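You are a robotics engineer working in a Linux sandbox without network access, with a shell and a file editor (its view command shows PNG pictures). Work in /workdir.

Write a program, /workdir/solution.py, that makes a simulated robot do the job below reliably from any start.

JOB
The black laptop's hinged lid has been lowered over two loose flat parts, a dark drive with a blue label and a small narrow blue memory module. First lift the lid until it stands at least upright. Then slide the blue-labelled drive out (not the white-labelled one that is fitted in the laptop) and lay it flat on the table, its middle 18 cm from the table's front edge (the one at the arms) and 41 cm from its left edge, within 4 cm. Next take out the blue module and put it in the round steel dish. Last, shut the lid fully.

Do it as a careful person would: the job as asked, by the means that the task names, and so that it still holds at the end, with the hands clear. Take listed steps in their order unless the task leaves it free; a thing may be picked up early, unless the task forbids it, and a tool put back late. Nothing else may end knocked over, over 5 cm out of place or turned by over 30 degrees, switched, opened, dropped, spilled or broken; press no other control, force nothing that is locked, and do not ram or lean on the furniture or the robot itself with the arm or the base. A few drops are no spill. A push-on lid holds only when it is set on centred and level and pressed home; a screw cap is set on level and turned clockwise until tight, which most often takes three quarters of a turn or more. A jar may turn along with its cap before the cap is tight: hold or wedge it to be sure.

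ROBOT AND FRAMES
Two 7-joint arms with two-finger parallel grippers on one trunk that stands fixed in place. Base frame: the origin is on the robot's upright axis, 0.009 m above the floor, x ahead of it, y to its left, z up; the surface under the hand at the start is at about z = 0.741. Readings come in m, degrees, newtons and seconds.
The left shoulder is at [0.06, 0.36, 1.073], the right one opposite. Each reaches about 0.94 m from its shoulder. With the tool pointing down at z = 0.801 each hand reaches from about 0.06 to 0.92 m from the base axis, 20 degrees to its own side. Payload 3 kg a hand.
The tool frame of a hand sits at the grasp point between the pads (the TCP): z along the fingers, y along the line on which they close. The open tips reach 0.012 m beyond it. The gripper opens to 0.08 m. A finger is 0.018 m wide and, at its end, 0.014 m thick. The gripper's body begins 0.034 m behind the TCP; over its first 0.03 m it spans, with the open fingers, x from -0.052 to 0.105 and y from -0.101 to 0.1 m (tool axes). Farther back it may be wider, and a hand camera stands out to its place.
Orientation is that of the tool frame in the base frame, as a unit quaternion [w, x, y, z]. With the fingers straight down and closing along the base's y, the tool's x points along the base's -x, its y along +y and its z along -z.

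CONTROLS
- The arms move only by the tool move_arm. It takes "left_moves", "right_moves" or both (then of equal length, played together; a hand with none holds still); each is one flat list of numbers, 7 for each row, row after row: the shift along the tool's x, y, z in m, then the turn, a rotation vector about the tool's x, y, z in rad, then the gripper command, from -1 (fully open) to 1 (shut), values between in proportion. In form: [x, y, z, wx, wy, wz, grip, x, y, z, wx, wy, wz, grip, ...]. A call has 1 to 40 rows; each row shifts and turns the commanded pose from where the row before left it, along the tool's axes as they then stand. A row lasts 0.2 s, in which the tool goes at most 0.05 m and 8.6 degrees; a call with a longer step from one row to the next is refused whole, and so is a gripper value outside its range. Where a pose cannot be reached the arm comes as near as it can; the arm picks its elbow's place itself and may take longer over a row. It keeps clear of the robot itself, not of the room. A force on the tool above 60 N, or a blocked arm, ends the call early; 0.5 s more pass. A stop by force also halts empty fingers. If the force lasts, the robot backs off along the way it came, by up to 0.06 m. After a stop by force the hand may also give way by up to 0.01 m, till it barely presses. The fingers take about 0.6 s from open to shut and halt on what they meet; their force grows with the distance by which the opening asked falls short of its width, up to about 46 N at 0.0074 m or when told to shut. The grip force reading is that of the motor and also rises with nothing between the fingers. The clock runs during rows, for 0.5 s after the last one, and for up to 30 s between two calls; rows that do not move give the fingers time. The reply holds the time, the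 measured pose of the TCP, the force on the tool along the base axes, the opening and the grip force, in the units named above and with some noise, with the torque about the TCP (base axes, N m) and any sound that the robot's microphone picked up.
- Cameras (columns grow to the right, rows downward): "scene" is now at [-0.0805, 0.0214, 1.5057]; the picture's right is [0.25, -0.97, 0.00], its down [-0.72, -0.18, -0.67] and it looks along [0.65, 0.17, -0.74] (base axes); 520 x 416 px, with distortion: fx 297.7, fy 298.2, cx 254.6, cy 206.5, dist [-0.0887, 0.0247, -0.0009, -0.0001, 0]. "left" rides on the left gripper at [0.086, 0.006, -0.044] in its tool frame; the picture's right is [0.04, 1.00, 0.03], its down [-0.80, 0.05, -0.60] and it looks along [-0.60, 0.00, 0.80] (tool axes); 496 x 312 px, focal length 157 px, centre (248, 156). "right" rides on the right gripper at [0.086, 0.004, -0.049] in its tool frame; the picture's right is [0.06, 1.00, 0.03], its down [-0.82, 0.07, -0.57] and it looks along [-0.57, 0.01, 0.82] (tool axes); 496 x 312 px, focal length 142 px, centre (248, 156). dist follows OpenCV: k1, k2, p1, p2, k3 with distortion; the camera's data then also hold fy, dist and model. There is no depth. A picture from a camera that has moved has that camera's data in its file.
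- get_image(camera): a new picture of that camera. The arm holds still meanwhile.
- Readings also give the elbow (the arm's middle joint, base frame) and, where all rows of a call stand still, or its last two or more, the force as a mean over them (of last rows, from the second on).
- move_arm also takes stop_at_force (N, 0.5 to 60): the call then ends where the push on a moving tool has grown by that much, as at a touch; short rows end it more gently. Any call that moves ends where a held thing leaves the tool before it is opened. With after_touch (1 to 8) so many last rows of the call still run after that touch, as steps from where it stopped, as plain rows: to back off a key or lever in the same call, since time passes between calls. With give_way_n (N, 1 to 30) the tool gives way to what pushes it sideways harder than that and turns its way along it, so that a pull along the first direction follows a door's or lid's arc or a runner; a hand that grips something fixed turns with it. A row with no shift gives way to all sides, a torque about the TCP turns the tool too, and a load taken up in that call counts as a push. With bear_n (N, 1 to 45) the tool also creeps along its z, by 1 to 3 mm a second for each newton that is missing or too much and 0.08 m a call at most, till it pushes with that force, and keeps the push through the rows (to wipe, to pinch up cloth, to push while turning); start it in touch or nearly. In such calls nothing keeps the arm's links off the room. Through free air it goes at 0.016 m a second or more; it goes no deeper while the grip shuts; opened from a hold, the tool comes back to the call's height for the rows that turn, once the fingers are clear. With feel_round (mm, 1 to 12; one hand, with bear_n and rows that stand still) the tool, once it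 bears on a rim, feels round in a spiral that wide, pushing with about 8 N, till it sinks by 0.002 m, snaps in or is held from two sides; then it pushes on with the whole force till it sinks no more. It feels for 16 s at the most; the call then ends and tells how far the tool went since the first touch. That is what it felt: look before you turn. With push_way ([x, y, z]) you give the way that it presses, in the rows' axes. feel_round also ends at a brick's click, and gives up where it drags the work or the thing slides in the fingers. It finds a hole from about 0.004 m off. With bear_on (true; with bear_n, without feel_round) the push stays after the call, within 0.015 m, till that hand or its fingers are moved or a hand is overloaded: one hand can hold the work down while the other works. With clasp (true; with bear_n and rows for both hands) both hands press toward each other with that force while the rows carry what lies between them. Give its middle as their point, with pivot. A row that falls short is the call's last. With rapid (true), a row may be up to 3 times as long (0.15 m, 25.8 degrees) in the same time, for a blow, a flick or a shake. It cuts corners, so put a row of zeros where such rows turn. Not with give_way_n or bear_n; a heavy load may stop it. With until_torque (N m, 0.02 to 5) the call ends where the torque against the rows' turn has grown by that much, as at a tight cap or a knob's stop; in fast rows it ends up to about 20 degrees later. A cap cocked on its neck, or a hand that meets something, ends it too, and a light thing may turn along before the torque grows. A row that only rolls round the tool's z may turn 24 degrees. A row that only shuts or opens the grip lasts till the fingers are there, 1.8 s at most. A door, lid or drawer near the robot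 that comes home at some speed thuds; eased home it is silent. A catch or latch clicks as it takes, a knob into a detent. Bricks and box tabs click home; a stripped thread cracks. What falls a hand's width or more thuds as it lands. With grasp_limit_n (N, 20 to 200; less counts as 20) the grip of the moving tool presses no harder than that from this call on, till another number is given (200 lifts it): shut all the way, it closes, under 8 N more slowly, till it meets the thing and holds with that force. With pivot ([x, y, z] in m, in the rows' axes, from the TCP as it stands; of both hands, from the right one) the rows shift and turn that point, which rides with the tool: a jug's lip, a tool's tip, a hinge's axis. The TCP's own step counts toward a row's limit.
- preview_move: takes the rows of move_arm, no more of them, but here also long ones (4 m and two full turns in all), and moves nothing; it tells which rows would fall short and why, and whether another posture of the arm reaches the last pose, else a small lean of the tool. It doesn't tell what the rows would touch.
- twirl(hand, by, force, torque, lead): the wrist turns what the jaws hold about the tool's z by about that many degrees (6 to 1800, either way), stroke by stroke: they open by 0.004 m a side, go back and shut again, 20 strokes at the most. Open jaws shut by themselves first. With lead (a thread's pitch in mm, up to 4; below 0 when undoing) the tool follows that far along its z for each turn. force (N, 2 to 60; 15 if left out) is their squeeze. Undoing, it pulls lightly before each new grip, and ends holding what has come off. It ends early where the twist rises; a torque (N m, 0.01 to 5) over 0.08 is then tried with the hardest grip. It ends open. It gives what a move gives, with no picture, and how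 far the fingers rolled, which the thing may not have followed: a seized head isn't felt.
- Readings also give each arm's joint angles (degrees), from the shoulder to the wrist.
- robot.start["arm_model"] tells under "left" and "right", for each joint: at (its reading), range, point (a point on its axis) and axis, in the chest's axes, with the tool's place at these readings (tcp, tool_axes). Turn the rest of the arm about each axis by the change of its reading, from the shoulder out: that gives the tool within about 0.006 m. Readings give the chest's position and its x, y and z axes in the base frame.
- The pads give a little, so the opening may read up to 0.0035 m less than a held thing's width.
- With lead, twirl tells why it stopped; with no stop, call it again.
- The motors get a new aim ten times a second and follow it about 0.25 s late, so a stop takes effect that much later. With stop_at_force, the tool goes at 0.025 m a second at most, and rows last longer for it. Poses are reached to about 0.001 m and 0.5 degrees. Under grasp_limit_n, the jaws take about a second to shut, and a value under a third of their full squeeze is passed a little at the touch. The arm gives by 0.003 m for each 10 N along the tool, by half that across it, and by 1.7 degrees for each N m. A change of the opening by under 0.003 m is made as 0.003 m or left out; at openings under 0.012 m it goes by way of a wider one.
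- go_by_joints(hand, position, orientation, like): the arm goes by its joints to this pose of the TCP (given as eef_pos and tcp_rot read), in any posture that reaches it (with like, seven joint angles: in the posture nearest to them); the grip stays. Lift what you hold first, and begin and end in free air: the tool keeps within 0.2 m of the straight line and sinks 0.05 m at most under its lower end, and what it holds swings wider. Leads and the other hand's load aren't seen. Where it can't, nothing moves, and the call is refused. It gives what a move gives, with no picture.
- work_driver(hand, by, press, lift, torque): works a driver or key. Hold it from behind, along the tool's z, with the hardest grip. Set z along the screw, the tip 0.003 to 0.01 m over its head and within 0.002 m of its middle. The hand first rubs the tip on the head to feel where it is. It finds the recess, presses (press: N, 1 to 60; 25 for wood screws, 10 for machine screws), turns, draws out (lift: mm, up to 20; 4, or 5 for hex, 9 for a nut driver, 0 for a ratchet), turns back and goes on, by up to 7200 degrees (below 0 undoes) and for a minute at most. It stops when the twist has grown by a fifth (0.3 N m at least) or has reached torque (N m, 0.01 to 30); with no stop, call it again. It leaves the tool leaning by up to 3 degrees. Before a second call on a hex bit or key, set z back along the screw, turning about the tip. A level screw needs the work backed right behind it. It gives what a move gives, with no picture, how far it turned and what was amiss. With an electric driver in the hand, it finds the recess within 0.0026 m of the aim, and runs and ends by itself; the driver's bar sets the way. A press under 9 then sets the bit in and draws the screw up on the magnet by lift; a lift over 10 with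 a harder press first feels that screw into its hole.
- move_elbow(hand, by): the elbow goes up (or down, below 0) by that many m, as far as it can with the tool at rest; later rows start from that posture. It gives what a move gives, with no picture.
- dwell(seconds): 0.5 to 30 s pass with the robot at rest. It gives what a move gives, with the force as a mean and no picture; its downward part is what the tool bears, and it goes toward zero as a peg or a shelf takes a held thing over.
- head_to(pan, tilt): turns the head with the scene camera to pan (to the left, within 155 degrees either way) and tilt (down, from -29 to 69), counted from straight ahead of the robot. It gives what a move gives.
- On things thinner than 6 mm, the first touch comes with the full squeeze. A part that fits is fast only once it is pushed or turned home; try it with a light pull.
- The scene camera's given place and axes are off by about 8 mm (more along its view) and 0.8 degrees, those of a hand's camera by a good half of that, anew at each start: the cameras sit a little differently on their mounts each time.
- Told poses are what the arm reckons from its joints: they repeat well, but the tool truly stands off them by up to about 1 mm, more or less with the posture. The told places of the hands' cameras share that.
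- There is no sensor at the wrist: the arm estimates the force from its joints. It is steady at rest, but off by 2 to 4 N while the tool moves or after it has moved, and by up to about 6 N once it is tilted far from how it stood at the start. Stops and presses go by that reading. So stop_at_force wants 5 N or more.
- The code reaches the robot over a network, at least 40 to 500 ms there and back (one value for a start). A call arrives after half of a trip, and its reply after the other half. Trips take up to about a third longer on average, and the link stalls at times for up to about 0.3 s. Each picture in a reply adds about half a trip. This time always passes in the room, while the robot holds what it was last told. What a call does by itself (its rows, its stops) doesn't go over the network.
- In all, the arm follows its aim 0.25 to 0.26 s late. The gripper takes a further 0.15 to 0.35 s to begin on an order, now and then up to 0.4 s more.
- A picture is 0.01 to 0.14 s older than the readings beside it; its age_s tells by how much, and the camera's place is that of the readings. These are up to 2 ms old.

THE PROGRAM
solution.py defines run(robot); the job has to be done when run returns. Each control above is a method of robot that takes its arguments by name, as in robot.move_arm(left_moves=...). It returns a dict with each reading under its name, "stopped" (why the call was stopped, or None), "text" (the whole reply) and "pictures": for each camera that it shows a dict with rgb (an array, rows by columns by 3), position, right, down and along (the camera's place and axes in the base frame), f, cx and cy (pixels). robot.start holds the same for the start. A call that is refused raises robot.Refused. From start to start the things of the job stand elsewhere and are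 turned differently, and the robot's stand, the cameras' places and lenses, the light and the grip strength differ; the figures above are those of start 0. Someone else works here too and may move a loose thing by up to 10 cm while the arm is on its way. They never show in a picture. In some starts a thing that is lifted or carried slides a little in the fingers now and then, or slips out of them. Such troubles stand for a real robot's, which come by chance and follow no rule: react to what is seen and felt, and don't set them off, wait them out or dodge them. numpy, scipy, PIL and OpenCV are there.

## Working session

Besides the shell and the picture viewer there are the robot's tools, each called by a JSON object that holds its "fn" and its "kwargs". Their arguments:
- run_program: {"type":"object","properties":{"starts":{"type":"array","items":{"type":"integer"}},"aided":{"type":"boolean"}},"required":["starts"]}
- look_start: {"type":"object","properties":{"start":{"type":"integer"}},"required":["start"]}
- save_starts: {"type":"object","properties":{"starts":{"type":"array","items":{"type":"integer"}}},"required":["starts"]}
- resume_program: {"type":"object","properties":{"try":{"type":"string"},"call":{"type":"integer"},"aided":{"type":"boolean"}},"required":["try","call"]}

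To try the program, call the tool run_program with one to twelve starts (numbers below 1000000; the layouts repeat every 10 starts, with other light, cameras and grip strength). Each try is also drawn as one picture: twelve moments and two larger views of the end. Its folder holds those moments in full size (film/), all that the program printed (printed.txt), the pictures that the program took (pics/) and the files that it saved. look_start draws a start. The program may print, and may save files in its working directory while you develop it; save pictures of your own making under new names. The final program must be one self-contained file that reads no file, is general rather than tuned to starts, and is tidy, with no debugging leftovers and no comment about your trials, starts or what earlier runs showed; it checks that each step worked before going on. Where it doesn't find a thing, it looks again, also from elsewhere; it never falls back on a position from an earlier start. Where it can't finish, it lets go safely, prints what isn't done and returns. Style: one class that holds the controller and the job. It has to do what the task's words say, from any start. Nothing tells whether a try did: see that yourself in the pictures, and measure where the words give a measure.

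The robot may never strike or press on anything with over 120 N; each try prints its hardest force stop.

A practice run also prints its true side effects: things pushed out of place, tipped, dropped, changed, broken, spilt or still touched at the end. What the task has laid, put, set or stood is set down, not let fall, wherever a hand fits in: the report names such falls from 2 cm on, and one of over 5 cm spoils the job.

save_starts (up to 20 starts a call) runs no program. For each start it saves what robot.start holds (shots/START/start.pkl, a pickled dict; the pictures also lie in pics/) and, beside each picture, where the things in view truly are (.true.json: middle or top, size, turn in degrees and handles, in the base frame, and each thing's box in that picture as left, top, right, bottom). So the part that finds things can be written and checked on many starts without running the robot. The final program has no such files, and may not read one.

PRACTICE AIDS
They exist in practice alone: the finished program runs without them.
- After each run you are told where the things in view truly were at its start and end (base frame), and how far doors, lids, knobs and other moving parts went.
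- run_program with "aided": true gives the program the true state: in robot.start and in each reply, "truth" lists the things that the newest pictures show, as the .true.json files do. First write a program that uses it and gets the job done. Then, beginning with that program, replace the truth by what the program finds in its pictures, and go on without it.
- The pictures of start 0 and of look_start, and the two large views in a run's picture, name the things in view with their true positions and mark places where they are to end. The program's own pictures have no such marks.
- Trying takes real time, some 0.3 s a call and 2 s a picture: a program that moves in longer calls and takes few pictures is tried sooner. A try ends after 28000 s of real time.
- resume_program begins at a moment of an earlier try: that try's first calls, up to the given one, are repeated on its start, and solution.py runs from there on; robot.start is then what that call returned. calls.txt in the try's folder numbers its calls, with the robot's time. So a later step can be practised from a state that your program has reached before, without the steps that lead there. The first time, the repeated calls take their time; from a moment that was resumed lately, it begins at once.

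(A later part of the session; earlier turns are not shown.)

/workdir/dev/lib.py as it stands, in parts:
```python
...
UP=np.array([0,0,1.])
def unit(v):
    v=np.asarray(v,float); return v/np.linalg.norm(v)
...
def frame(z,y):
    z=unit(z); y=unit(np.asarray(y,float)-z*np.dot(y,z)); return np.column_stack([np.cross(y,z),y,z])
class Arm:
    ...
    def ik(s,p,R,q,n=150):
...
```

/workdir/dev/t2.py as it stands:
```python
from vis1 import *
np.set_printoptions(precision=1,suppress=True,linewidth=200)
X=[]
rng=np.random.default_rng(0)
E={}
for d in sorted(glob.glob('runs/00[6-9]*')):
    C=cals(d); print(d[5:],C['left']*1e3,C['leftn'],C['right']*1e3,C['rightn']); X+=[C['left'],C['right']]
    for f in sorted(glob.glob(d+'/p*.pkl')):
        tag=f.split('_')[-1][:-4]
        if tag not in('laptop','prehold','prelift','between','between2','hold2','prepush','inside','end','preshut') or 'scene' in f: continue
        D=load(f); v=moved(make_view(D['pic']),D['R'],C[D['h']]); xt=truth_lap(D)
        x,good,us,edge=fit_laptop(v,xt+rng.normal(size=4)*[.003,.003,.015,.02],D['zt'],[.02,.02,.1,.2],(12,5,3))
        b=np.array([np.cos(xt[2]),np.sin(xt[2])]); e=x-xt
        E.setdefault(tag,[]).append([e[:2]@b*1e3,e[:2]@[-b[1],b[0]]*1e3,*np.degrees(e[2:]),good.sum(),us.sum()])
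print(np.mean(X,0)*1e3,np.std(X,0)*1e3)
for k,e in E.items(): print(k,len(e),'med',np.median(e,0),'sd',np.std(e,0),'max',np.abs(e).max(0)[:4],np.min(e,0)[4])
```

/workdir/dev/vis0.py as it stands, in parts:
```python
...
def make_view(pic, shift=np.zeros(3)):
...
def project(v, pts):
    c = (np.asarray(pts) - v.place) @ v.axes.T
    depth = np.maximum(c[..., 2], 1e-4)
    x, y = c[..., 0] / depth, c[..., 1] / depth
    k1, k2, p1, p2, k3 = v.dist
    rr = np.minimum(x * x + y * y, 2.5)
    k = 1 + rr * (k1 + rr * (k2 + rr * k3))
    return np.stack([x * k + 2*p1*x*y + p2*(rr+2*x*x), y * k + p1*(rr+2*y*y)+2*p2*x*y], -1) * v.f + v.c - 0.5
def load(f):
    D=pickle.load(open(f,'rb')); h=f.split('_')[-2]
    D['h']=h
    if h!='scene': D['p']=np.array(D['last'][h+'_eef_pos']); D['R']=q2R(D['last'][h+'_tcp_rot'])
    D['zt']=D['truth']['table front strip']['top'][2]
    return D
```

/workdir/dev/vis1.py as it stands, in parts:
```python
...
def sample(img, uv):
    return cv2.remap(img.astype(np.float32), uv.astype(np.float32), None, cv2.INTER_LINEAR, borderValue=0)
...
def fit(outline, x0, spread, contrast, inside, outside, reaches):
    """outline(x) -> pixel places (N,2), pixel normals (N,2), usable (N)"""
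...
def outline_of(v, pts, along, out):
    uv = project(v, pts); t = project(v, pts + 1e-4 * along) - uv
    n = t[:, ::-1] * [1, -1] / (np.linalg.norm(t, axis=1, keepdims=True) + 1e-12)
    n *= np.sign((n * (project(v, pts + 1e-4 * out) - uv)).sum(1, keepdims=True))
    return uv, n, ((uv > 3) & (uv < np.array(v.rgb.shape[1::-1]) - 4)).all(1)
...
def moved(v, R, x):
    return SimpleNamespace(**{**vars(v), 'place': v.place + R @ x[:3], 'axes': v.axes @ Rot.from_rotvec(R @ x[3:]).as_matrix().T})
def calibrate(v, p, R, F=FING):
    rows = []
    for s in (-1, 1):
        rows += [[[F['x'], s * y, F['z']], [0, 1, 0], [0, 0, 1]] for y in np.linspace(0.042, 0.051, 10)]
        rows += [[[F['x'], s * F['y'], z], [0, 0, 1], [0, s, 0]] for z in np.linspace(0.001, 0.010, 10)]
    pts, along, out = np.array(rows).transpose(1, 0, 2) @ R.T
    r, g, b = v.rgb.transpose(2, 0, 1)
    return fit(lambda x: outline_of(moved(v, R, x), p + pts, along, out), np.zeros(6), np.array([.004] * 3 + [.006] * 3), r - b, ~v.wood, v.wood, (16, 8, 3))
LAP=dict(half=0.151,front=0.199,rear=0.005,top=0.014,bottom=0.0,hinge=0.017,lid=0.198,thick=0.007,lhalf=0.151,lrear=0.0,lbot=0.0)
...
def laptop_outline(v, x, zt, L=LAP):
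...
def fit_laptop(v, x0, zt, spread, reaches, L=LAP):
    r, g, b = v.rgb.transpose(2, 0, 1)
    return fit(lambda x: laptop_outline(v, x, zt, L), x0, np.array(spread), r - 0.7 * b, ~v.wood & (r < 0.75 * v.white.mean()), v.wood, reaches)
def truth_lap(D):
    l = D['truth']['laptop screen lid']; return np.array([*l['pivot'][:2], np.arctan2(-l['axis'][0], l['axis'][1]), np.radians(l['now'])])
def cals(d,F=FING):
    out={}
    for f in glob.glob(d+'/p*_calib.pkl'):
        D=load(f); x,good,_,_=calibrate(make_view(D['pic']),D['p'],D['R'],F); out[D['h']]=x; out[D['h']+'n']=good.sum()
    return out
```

```bash
cd /workdir; cat > dev/t3.py <<'E'
from vis1 import *
np.set_printoptions(precision=4,suppress=True,linewidth=200)
obs=[];ims=[]
for d in sorted(glob.glob('runs/00[6-9]*')):
    if d[5:] in('007_start5','007_start7','007_start8'): continue
    C=cals(d)
    for f in sorted(glob.glob(d+'/p*.pkl')):
        tag=f.split('_')[-1][:-4]
        if tag not in('laptop','prehold','prelift','between','between2','hold2','prepush','inside','end','preshut') or 'scene' in f: continue
        D=load(f); v=moved(make_view(D['pic']),D['R'],C[D['h']]); xt=truth_lap(D)
        x,good,us,edge=fit_laptop(v,xt,D['zt'],[1e-5]*4,(7,))
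        uv,n,_=laptop_outline(v,xt,D['zt']); m=np.abs(((uv-edge)*n).sum(1)); good=us&(m<6.9)
        if d.endswith('009_start13') and len(ims)<9:
            im=cv2.resize((255*(v.rgb.clip(0,255)/255)**.6).astype('uint8'),None,fx=1.3,fy=1.3,interpolation=cv2.INTER_CUBIC)
            for a,g in zip(uv[us],good[us]): cv2.circle(im,tuple(np.round((a+.5)*1.3-.5).astype(int).tolist()),1,(0,255,0) if g else (0,128,255),-1)
            ims.append(im)
        v.rgb=np.broadcast_to(0,v.rgb.shape); v.wood=None
        obs.append((v,D['R'],xt,D['zt'],good,edge,n))
cv2.imwrite('dev/m.png',np.vstack([np.hstack(ims[i:i+3]) for i in range(0,9,3)])[...,::-1])
K=[k for k in LAP if k!='hinge']
def res(u):
    L={**LAP,**{k:LAP[k]+1e-3*u[i] for i,k in enumerate(K)}}
    return np.concatenate([((laptop_outline(moved(v,R,np.r_[1e-3*u[-3:],0,0,0]),xt,zt,L)[0]-e)*n).sum(1)[g] for v,R,xt,zt,g,e,n in obs]+[0.3*u])
r=least_squares(res,np.zeros(len(K)+3),loss='cauchy')
print({k:round(LAP[k]+1e-3*float(r.x[i]),4) for i,k in enumerate(K)},r.x[-3:],np.median(np.abs(r.fun)),np.median(np.abs(res(0*r.x))))
E
time python dev/t3.py
```

```text
{'half': 0.1499, 'front': 0.1982, 'rear': -0.0009, 'top': 0.0138, 'bottom': 0.0013, 'lid': 0.1952, 'thick': 0.0064, 'lhalf': 0.1496, 'lrear': -0.0027, 'lbot': -0.0001} [ 1.3696  0.5433 -3.2966] 0.6772943534500963 1.749999999897904
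real	0m15.672s
user	0m16.253s
sys	0m0.320s
```

View /workdir/dev/m.png

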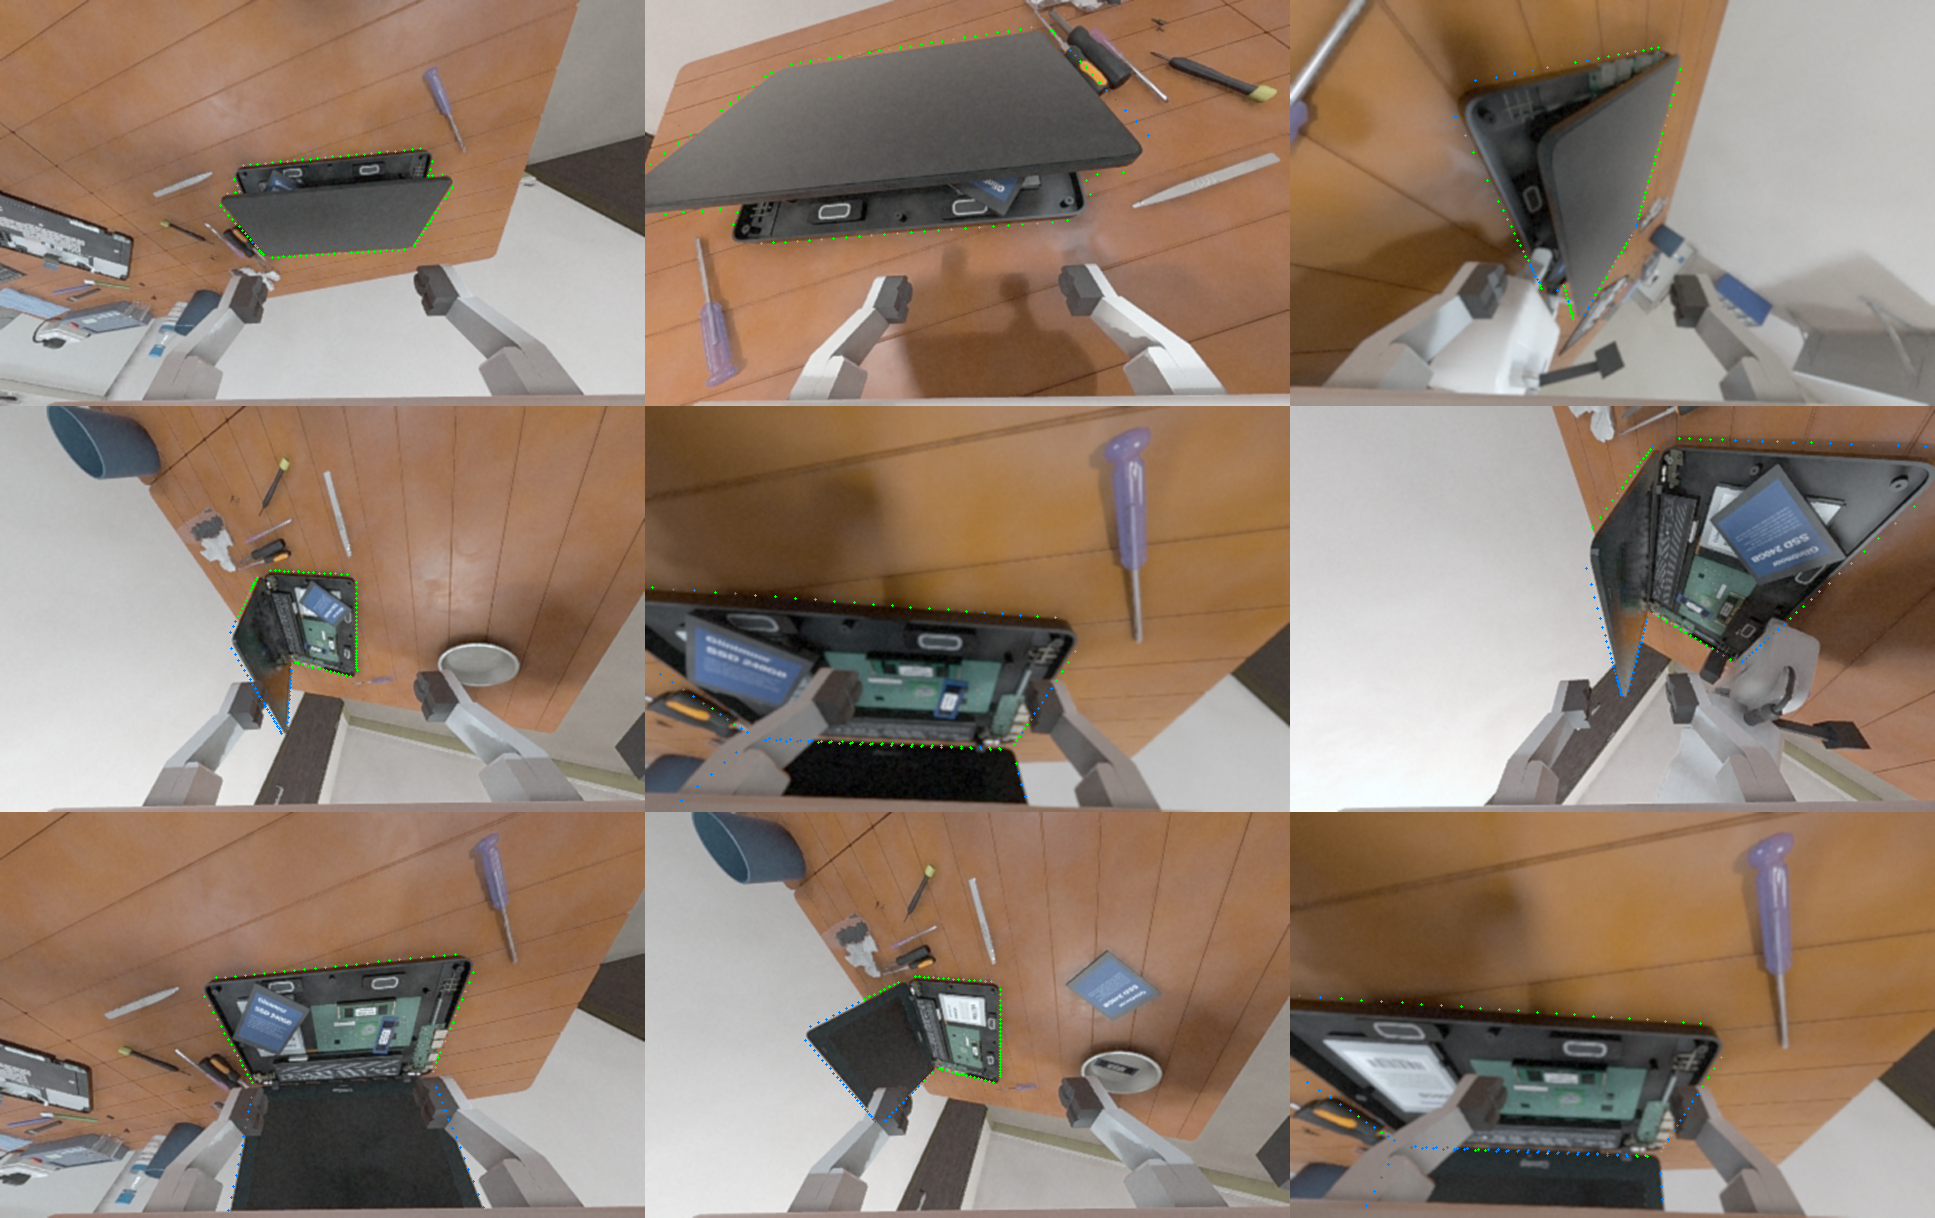

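```bash
cd /workdir; sed -i "s/^FING=.*/FING=dict(x=0.009,z=0.010,y=0.0545)/; s/^LAP=.*/LAP=dict(half=0.150,front=0.1982,rear=0.0,top=0.014,bottom=0.0013,hinge=0.017,lid=0.1952,thick=0.0064,lhalf=0.1496,lrear=-0.0027,lbot=0.0)/; s/v.white.mean()), v.wood, reaches/v.white.mean()), v.wood | (r > 0.6 * v.white.mean()), reaches/" dev/vis1.py; python dev/t3.py; sed -i 's/+ v.c - 0.5/+ v.c/' dev/vis0.py; python dev/t3.py; python dev/t2.py | tail -11
```

```text
{'half': 0.1501, 'front': 0.1984, 'rear': -0.0018, 'top': 0.0136, 'bottom': 0.0025, 'lid': 0.1949, 'thick': 0.0061, 'lhalf': 0.1499, 'lrear': -0.0017, 'lbot': -0.0001} [-1.3572  0.445   0.3118] 0.7406555108938717 0.7499999999790032
{'half': 0.1503, 'front': 0.1989, 'rear': -0.001, 'top': 0.0135, 'bottom': 0.0033, 'lid': 0.1951, 'thick': 0.0061, 'lhalf': 0.1497, 'lrear': -0.0021, 'lbot': -0.0003} [-1.3233  0.9733 -0.2922] 0.7359487360661225 0.9999999999591053
[ 0.4 -0.1 -1.6 -0.   1.9  0. ] [3.5 3.2 4.3 3.5 0.9 2.6]
laptop 16 med [-1.9 -0.8 -0.   0.  88.  90. ] sd [1.6 2.6 0.3 0.2 2.1 0.5] max [4.  5.  0.6 0.7] 84.0
prehold 16 med [ 1.3  2.4  0.2  0.  58.  75.5] sd [ 1.1  1.9  0.4  0.5 16.4 12.8] max [3.6 5.9 1.  1.4] 32.0
prelift 16 med [ 1.8  1.4 -0.4 -0.5 83.  93. ] sd [3.6 3.  0.6 0.4 5.9 1.3] max [12.9  7.6  1.4  1.8] 67.0
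hold2 32 med [-1.1 -0.9 -0.1 -6.6 46.5 99. ] sd [ 1.9  1.5  0.6 12.3 15.9 16.7] max [ 7.4  4.6  2.  29.9] 8.0
prepush 16 med [ -0.6   2.3   0.2  -0.2  79.5 160. ] sd [ 1.2  1.8  0.4  0.2 11.8 19.3] max [3.2 4.7 1.1 0.5] 56.0
inside 16 med [ -1.2  -0.3   0.   -0.5  57.  122.5] sd [ 1.4  1.7  0.3  0.9 11.7 12.6] max [2.7 3.6 0.7 3.2] 47.0
preshut 16 med [ -0.7   2.    0.2  -0.3  83.5 160. ] sd [ 1.3  1.9  0.5  0.5 10.4 20.3] max [2.7 6.4 1.1 1.1] 61.0
end 16 med [-1.9 -0.9 -0.1  0.2 80.  80. ] sd [1.6 2.5 0.4 0.3 1.1 0. ] max [4.2 4.5 0.9 0.7] 76.0
between 6 med [  0.5   0.9   0.1  -0.3  93.  160. ] sd [2.3 3.8 0.6 0.1 8.3 0. ] max [3.3 8.4 1.2 0.5] 82.0
between2 6 med [  0.6   1.2   0.2  -1.2  94.5 160. ] sd [2.1 3.9 0.4 0.6 5.  0. ] max [3.2 8.3 0.9 2.3] 88.0
```

```bash
cd /workdir; sed -i 's/+ v.c$/+ v.c - 0.5/' dev/vis0.py; sed -i "s/^FING=.*/FING=dict(x=0.009,z=0.0097,y=0.0538)/; s/^LAP=.*/LAP=dict(half=0.150,front=0.1984,rear=0.0,top=0.014,bottom=0.002,hinge=0.017,lid=0.195,thick=0.0062,lhalf=0.150,lrear=-0.002,lbot=0.0)/; s/np.linspace(0.001, 0.010, 10)/np.linspace(-0.002, 0.007, 10)/" dev/vis1.py; python dev/t3.py;  python dev/t2.py | tail -11
```

```text
{'half': 0.15, 'front': 0.1984, 'rear': -0.0017, 'top': 0.0138, 'bottom': 0.0017, 'lid': 0.195, 'thick': 0.0059, 'lhalf': 0.15, 'lrear': -0.0017, 'lbot': -0.0002} [ 0.4331  0.5601 -0.279 ] 0.7238240169293604 0.7499999999751006
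[-0.1 -0.1 -1.1  0.1  0.7  0. ] [3.2 3.2 4.1 3.5 0.9 2.6]
laptop 16 med [-0.   0.1  0.  -0.1 88.  90. ] sd [1.9 2.6 0.3 0.4 2.7 0. ] max [4.3 4.9 0.5 1.3] 80.0
prehold 16 med [ 0.1  1.1  0.1  0.1 59.  74.5] sd [ 1.7  1.4  0.6  0.9 13.2 12.7] max [3.6 4.2 1.4 2.6] 31.0
prelift 16 med [ 1.3  1.7 -0.1 -0.5 83.5 93. ] sd [3.  2.6 0.6 0.4 7.1 1.2] max [10.9  7.   1.6  1.5] 63.0
hold2 32 med [-0.4 -0.7 -0.1 -2.2 50.  99. ] sd [ 1.   1.2  0.4 13.9 13.2 16.8] max [ 2.8  3.8  1.4 34.2] 25.0
prepush 16 med [ -0.3   0.9   0.2  -0.2  80.  160. ] sd [ 1.2  1.9  0.3  0.5 11.4 19.3] max [2.7 4.5 1.  1.9] 54.0
inside 16 med [  0.1   0.1   0.    0.   57.  122.5] sd [ 1.4  1.6  0.3  0.5  8.3 13.9] max [3.9 3.7 0.6 1.7] 49.0
preshut 16 med [ -0.2   0.3   0.1  -0.3  85.  160. ] sd [ 1.4  2.2  0.4  0.7 10.5 19.9] max [2.7 6.1 1.1 1.6] 60.0
end 16 med [ 0.2 -0.1 -0.  -0.1 80.  80. ] sd [1.9 2.2 0.4 0.6 0.9 0. ] max [4.3 4.8 0.8 2.2] 77.0
between 6 med [  0.3   1.    0.2  -0.2  93.  160. ] sd [2.1 3.6 0.5 0.2 8.3 0. ] max [3.4 6.4 1.3 0.5] 81.0
between2 6 med [  0.9   0.6   0.1  -1.   96.  160. ] sd [1.7 3.8 0.4 0.7 5.6 0. ] max [2.7 6.3 0.9 2.7] 88.0
```

```bash
cd /workdir; cat > dev/vis2.py <<'E'
from vis1 import *
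def heading(a): return np.array([np.cos(a), np.sin(a), 0.])
def plane(centre, span, cell, z):
    d = np.arange(-span, span, cell)
    x, y = np.meshgrid(centre[0] + d, centre[1] + d)
    return np.stack([x, y, np.full_like(x, z)], -1)
def rectangle(points):
    centre, size, deg = cv2.minAreaRect(points[:, :2].astype(np.float32))
    return np.array(centre), max(size), min(size), np.radians(deg + 90 * (size[1] > size[0]))
def table_corner(v, zt):
    grid = plane((0.65, 0.1), 0.6, 0.004, zt)
    wood = ndimage.binary_opening(sample(v.wood, project(v, grid)) > 0.5, iterations=3)
    labels, n = ndimage.label(wood)
    pts = grid[labels == 1 + np.bincount(labels.ravel())[1:].argmax()]
    yaw = (rectangle(pts)[3] + np.pi / 4) % (np.pi / 2) - np.pi / 4
    deep, left = heading(yaw), heading(yaw + np.pi / 2)
    return np.r_[((pts @ deep).min() * deep + (pts @ left).max() * left)[:2], yaw]
def fit_table(v, x0, zt):
    s = np.linspace(0.05, 0.5, 30)[:, None]
    def outline(x):
        corner, deep, left = np.r_[x[:2], zt], heading(x[2]) + 0 * s, heading(x[2] + np.pi / 2) + 0 * s
        return outline_of(v, corner + np.r_[-s * left, s * deep], np.r_[left, deep], np.r_[-deep, left])
    return fit(outline, x0, np.array([.05, .05, .1]), v.rgb[..., 1] - v.rgb[..., 0], v.wood, ~v.wood, (40, 12, 4))
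def search_laptop(v, zt, around, span, lids):
    dark = ~v.wood & (v.rgb.max(2) < 0.5 * v.white.mean())
    def score(x):
        uv, n, ok = laptop_outline(v, x, zt)
        if ok.sum() < 40: return 0
        uv, n = uv[ok], n[ok] * 0.02 * v.f[0] / np.linalg.norm(np.r_[x[:2], zt] - v.place)
        inner, middle, outer = sample(darkf, np.stack([uv - n, (uv + uv.mean(0)) / 2, uv + n]))
        return (inner * (1 - outer)).mean() + 0.5 * middle.mean()
    darkf = dark.astype(np.float32)
    d = np.arange(-span, span + 0.01, 0.03)
    guesses = [np.r_[around[:3] + np.array([dx, dy, np.radians(yaw)]), np.radians(lid)] for dx in d for dy in d for yaw in range(-45, 46, 15) for lid in lids]
    return sorted(guesses, key=score)[::-1][:4]
def best_match(marks, grid, shape, yaws):
    cell = grid[0, 1, 0] - grid[0, 0, 0]
    d = np.arange(-round(0.085 / cell), round(0.085 / cell) + 1) * cell
    x, y = np.meshgrid(d, d); found = []
    for yaw in yaws:
        kernel = shape(x * np.cos(yaw) + y * np.sin(yaw), y * np.cos(yaw) - x * np.sin(yaw))
        score = cv2.filter2D(marks, -1, kernel / kernel[kernel > 0].sum(), borderType=cv2.BORDER_CONSTANT)
        found.append((score.max(), grid.reshape(-1, 3)[score.argmax()], yaw))
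    return max(found, key=lambda f: f[0])
def find_dish(v, zt, around, span):
    grid = plane(around, span, 0.002, zt + 0.022)
    steel = np.where(v.wood, -1., v.rgb.min(2) > 0.22 * v.white.mean())
    def shape(x, y):
        r = np.hypot(x, y); return np.where(r < 0.0585, 1., -1. * (r < 0.083))
    score, centre, _ = best_match(sample(steel, project(v, grid)), grid, shape, [0])
    return score, centre
def find_blue(v, size, z, around, span):
    r, g, b = v.rgb.transpose(2, 0, 1)
    blue = (b - g > 0.06 * (b + g + 30)) & (b - r > 0.16 * (b + r + 30))
    def beyond(x, y): return np.maximum(np.abs(x) - size[0] / 2, np.abs(y) - size[1] / 2)
    def shape(x, y): return np.where(beyond(x, y) < 0.001, 1., -1. * (beyond(x, y) < 0.015))
    grid = plane(around, span, 0.002, z)
    score, centre, yaw = best_match(sample(blue, project(v, grid)), grid, shape, np.radians(np.arange(0, 180, 5)))
    grid = plane(centre, 0.07, 0.0005, z)
    near = beyond((grid - centre) @ heading(yaw), (grid - centre) @ heading(yaw + np.pi / 2)) < 0.007
    pts = grid[near & ndimage.binary_opening(sample(blue, project(v, grid)) > 0.5)]
    if len(pts) < 20: return 0, np.zeros(2), 0, 0, 0
    return score, *rectangle(pts)
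E
cat > dev/t4.py <<'E'
from vis2 import *
import time
np.set_printoptions(precision=1,suppress=True,linewidth=200)
E={}
def add(k,v): E.setdefault(k,[]).append(v)
for d in sorted(glob.glob('runs/00[6-9]*')):
    C=cals(d)
    for f in sorted(glob.glob(d+'/p*.pkl')):
        tag=f.split('_')[-1][:-4]
        if tag not in ('first','corner','laptop','between','between2','dish','mplaced','inside','inside2','drive','drive2','placed','module','module2','mlifted'): continue
        D=load(f); v=make_view(D['pic']); zt=D['zt']; T=D['truth']
        if D['h']!='scene': v=moved(v,D['R'],C[D['h']])
        st=T['table front strip']; a=np.radians(st['yaw']+90); goal=np.array(st['top'])+0.051*heading(a)+0.304*heading(a+np.pi/2)
        G=lambda x:np.r_[(x[:2]+(0.18*heading(x[2])-0.41*heading(x[2]+np.pi/2))[:2]-goal[:2])*1e3,np.degrees(x[2]-a)]
        if tag=='first':
            x0=table_corner(v,0.745); add('table0',G(x0))
            t=time.time(); gs=search_laptop(v,0.745,np.array([0.8,0.05,0]),0.27,[15]); t=time.time()-t
            x,good,us,_=max((fit_laptop(v,g,0.745,[.03,.03,.2,.05],(10,5,3)) for g in gs),key=lambda r:r[1].sum()); e=x-truth_lap(D); add('lap0',[*e[:2]*1e3,*np.degrees(e[2:]),100*good.sum()/us.sum(),t])
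        if tag=='corner':
            x,good,us,_=fit_table(v,x0,zt); add('table',[*G(x),good[:30].sum(),good[30:].sum()])
        if tag in('first','corner','laptop','between','between2','dish','mplaced'):
            c=T['steel screw dish']['centre']; s,p=find_dish(v,zt,c,0.4); add('dish'+tag,[*(p-c)[:2]*1e3,100*s])
        for name,size,tags in (('solid state drive',(.084,.056),('inside','between','drive','drive2','placed')),('blue memory module',(.068,.022),('inside','inside2','module','module2','mlifted','mplaced'))):
            if tag in tags and name in T and d[5:] not in('007_start5','007_start7','007_start8'):
                t=T[name]; z=t['centre'][2]+(0.0035 if name[0]=='s' else 0)
                s,c,l,w,yaw=find_blue(v,size,z,t['centre'],0.25); dy=(np.degrees(yaw)-t['yaw']+(90 if name[0]=='s' else 0)+90)%180-90
                e=c-t['centre'][:2]; add(name[:4]+tag,[e@heading(yaw)[:2]*1e3,e@heading(yaw+np.pi/2)[:2]*1e3,dy,l*1e3,w*1e3,100*s])
for k,e in sorted(E.items()): print(k,len(e),'med',np.median(e,0),'min',np.min(e,0),'max',np.max(e,0))
E
time python dev/t4.py
```

```text
blueinside 13 med [-3.1  1.2  4.1 75.9 28.4 40.9] min [-145.9 -116.7  -50.    65.4   26.6   34.8] max [ 3.1 71.8 84.8 78.8 31.1 51.4]
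blueinside2 13 med [-5.2 -2.6  2.7 67.5 29.7 37.6] min [-151.8  -89.8  -52.8   30.5   25.1   31. ] max [ 5.2 95.8 88.  78.3 31.5 50.6]
bluemlifted 6 med [ 0.2  0.7 -0.6 73.2 23.3 29.4] min [-123.4   -0.4  -70.    69.3   22.5   24.4] max [ 1.8 49.5  1.  76.2 31.4 44.5]
bluemodule 6 med [ 0.3  0.   0.2 72.3 23.5 42.8] min [-89.7  -1.4 -46.2  70.8  22.   30.9] max [  1.2 107.7   2.6  77.   26.1  68.1]
bluemodule2 6 med [-1.6 -0.2  0.9 72.7 23.9 35. ] min [ -52.9 -124.5    0.4   61.    22.    27.1] max [ 0.3  1.8 20.  77.9 29.9 43. ]
bluemplaced 6 med [-0.2 -0.7 -0.3 66.5 21.2 35.5] min [-123.9  -20.5   -2.2   61.7   18.9   20.1] max [ 2.3  1.4 58.1 69.3 30.8 38.9]
dishbetween 6 med [  2.   -1.  181.5] min [  0.   -2.  164.9] max [  4.    0.  188.8]
dishbetween2 6 med [  2.    0.  183.8] min [  0.  -2. 155.] max [  4.    2.  190.7]
dishcorner 16 med [ -1.    0.  183.7] min [ -6.  -2. 164.] max [  2.    6.  192.9]
dishdish 6 med [  0.    0.  135.3] min [-2.  -4.  60.9] max [224.    0.  149.3]
dishfirst 16 med [ -4.   -2.  187.8] min [-18.  -10.  179.7] max [ 26.   24.  191.3]
dishlaptop 16 med [320.   18.   84.3] min [   0.  -136.    65.8] max [360. 248. 157.]
dishmplaced 6 med [  0.   0. 193.] min [ -2.    0.  182.3] max [  0.    0.  193.7]
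lap0 16 med [-1.1 -3.4 -0.1  1.2 98.9  1.2] min [-26.1 -18.2  -0.9  -2.4  79.3   1.2] max [ 33.9  30.6   0.9   7.6 100.    1.3]
solibetween 6 med [ 0.8 -1.4  0.9 91.8 68.3 82.4] min [-2.7 -4.9 -0.7 86.9 67.1 78.7] max [ 2.   3.8  1.9 92.9 69.8 84.7]
solidrive 6 med [-0.3 -0.2 -0.2 81.4 61.1 80.7] min [-1.  -2.5 -0.7 79.8 59.  77.7] max [ 1.4 -0.   0.5 82.  62.6 81.6]
solidrive2 6 med [-0.4 -0.4  0.  80.7 61.  78.7] min [-2.3 -1.9 -0.2 77.9 58.5 75.9] max [ 1.7  0.6  0.5 82.8 61.8 81.1]
soliinside 13 med [-0.4 -0.9 -0.  84.6 64.2 84.9] min [-3.2 -2.5 -0.6 82.5 62.6 79.7] max [ 1.1  2.   0.8 86.9 66.5 87. ]
soliplaced 6 med [-0.7  0.1  0.6 82.  61.7 79.5] min [  -5.2 -124.    -0.    39.2   19.1    5.3] max [28.2 26.7 66.5 82.8 62.5 82. ]
table 16 med [ 2.7 -3.6  0.  27.  30. ] min [-141.7   -7.1   -0.5    0.    23. ] max [ 8.5 11.7  0.5 30.  30. ]
table0 16 med [-19.    0.1   0. ] min [-138.6   -7.    -1.5] max [ 4.9 48.8  1.1]
real	0m41.012s
user	0m40.648s
sys	0m0.476s
```

```bash
cd /workdir; cat > dev/t5.py <<'E'
from vis2 import *
ims=[]
def show(v,m):
    im=(255*(v.rgb.clip(0,255)/255)**.7).astype('uint8'); e=m^ndimage.binary_erosion(m); im[e]=(255,255,0); return cv2.resize(im,(496,312))
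for d in sorted(glob.glob('runs/00[6-9]*')):
    D=load(glob.glob(d+'/p00*')[0]); v=make_view(D['pic']); st=D['truth']['table front strip']
    r,g,b=v.rgb.transpose(2,0,1); q=(r-g)/(r+g+30); q2=(r-b)/(r+b+30)
    A=project(v,plane((0.45,-0.1),.1,.005,D['zt'])); B=project(v,plane((0.16,-0.1),.05,.005,D['zt']))
    print(d[5:],np.percentile(sample(q,A),[2,50]).round(2),np.percentile(sample(q,B),[50,98]).round(2),np.percentile(sample(q2,A),[2,50]).round(2),np.percentile(sample(q2,B),[50,98]).round(2))
for f in sorted(glob.glob('runs/00[89]*/p*_module.pkl'))+sorted(glob.glob('runs/00[89]*/p*_drive.pkl')):
    v=make_view(load(f)['pic']); r,g,b=v.rgb.transpose(2,0,1)
    ims.append(cv2.resize(show(v,(b - g > 0.06 * (b + g + 30)) & (b - r > 0.16 * (b + r + 30)))[90:260,150:340],None,fx=1.6,fy=1.6))
cv2.imwrite('dev/m.png',np.vstack([np.hstack(ims[i:i+6]) for i in range(0,12,6)])[...,::-1])
E
python dev/t5.py
```

```text
006_start2 [0.24 0.26] [0.07 0.13] [0.4  0.47] [0.1  0.23]
006_start3 [0.23 0.25] [0.   0.11] [0.48 0.54] [-0.01  0.17]
007_start1 [0.2  0.22] [0.   0.07] [0.38 0.44] [0.03 0.26]
007_start10 [0.22 0.24] [0.08 0.11] [0.35 0.41] [0.13 0.16]
007_start4 [0.25 0.27] [0.04 0.08] [0.47 0.54] [0.13 0.23]
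007_start5 [0.2  0.23] [0.12 0.13] [0.4  0.47] [0.2  0.22]
007_start6 [0.23 0.25] [-0.01  0.09] [0.36 0.39] [-0.02  0.14]
007_start7 [0.22 0.24] [0.06 0.08] [0.36 0.41] [0.14 0.2 ]
007_start8 [0.21 0.23] [-0.02  0.05] [0.35 0.41] [-0.02  0.16]
007_start9 [0.22 0.24] [-0.01  0.1 ] [0.41 0.47] [-0.02  0.22]
008_start5 [0.21 0.23] [0.12 0.14] [0.44 0.49] [0.2  0.23]
008_start7 [0.22 0.24] [0.06 0.08] [0.37 0.43] [0.15 0.2 ]
009_start12 [0.22 0.24] [0.06 0.07] [0.35 0.39] [0.15 0.18]
009_start13 [0.2  0.22] [-0.   0.1] [0.4  0.44] [-0.01  0.15]
009_start19 [0.23 0.25] [-0.    0.07] [0.32 0.37] [-0.02  0.19]
009_start7 [0.22 0.24] [0.06 0.08] [0.37 0.43] [0.15 0.2 ]
```

View /workdir/dev/m.png

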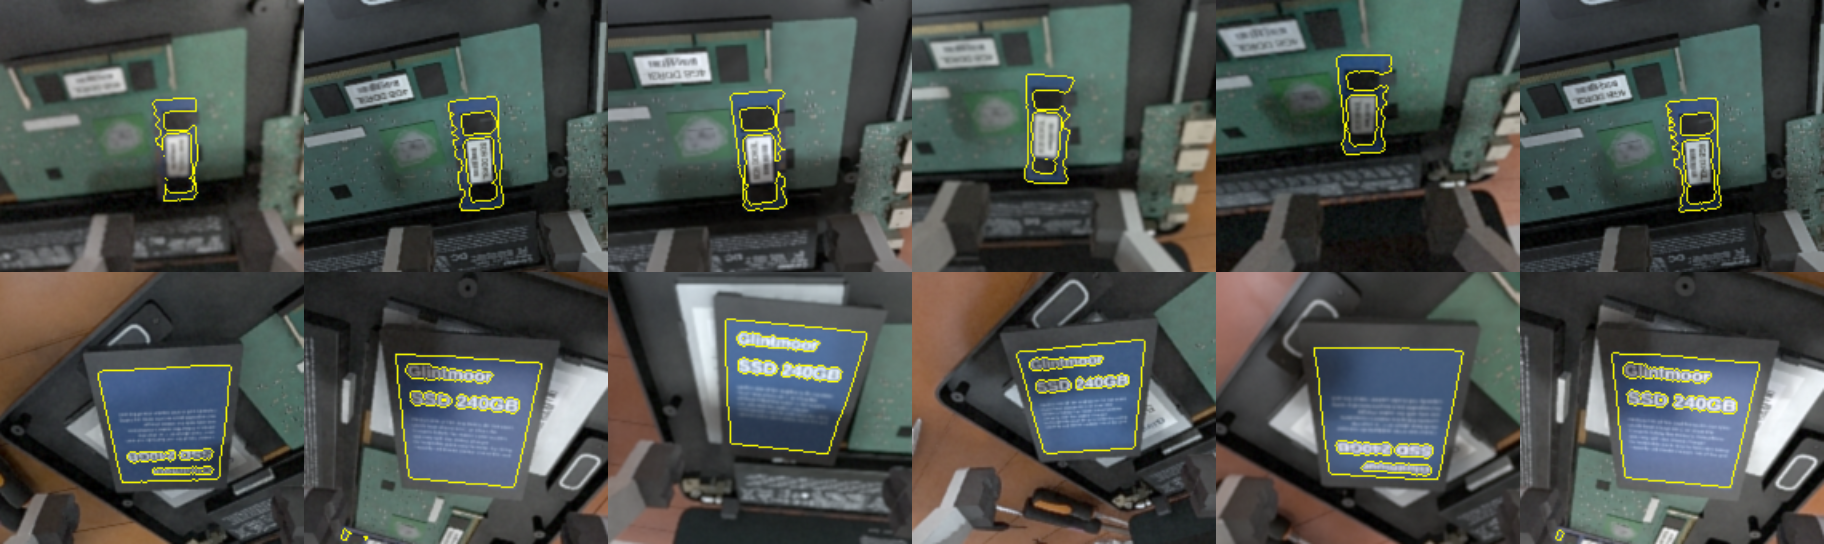

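```bash
cd /workdir; cat > dev/ik4.py <<'E'
from lib import *
import json
S={'left':1,'right':-1}
for s in range(10):
    st=pickle.load(open(f'shots/{s}/start.pkl','rb')); T={t['name']:t for t in json.load(open(f'shots/{s}/pics/000_scene.true.json'))['things']}
    lid=T['laptop screen lid']; ax=unit(lid['axis']); H=np.array(lid['pivot']); back=np.cross(ax,UP)
    n='left' if np.linalg.norm(H+0.1*ax-[.06,.36,1.07])<np.linalg.norm(H-0.1*ax-[.06,-.36,1.07]) else 'right'; f='right' if n=='left' else 'left'
    def P(h,a,t,f=-1,w=0.04,lat=0.065,ins=0.016,psi=24):
        z=back*np.sin(np.radians(t))-UP*np.cos(np.radians(t)); u=np.cross(z,ax)
        e=-back*np.cos(np.radians(a))+UP*np.sin(np.radians(a)); nn=np.cross(ax,e)
        edge=H+S[h]*lat*ax+0.195*e+(0.007 if f>0 else 0)*nn
        tip=edge+ins*(z if (t-(90-a))*f>0 else -e); z=unit(z-S[h]*ax*np.tan(np.radians(psi)))
        return tip-0.012*z-f*w*u, frame(z,u*S[h])
    def margin(h,pr):
        A=Arm(st['arm_model'][h],np.array(st['chest position'])); q=np.radians([20,45,0,70,-20,35,-60])
        for d in np.arange(-0.04,0.061,0.01):
            q,e=A.ik(pr[0]+d*back,pr[1],q)
            if e>1e-3: return round(d-0.01,2)
        return 0.06
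    print(s,n,'lift',margin(f,P(f,65,47)),margin(f,P(f,65,47,psi=15,lat=.085)),'push',margin(n,P(n,105,47)),margin(n,P(n,105,55)),margin(n,P(n,105,45,w=.02,psi=15,lat=.085)),'shut',margin(n,P(n,109,40,f=1)))
print([ [t.get('tilt') for t in json.load(open(f'shots/{s}/pics/000_scene.true.json'))['things'] if t['name']=='solid state drive'] for s in range(20)])
E
python dev/ik4.py
```

```text
0 left lift 0.03 0.04 push 0.06 0.06 0.06 shut 0.06
1 left lift 0.06 0.06 push 0.06 0.06 0.06 shut 0.06
2 left lift 0.06 0.06 push 0.0 0.01 0.01 shut 0.01
3 right lift 0.06 0.06 push 0.05 0.06 0.06 shut 0.06
4 left lift 0.06 0.06 push 0.06 0.06 0.06 shut 0.06
5 left lift 0.06 0.06 push 0.06 0.06 0.06 shut 0.06
6 left lift 0.06 0.06 push 0.06 0.06 0.06 shut 0.06
7 left lift 0.06 0.06 push 0.01 0.02 0.03 shut 0.02
8 left lift 0.06 0.06 push 0.02 0.03 0.04 shut 0.03
9 left lift 0.06 0.06 push -0.01 0.0 0.01 shut 0.0
[[0], [0], [0], [1], [0], [0], [1], [0], [1], [0], [0], [0], [0], [1], [0], [0], [1], [0], [1], [0]]
```

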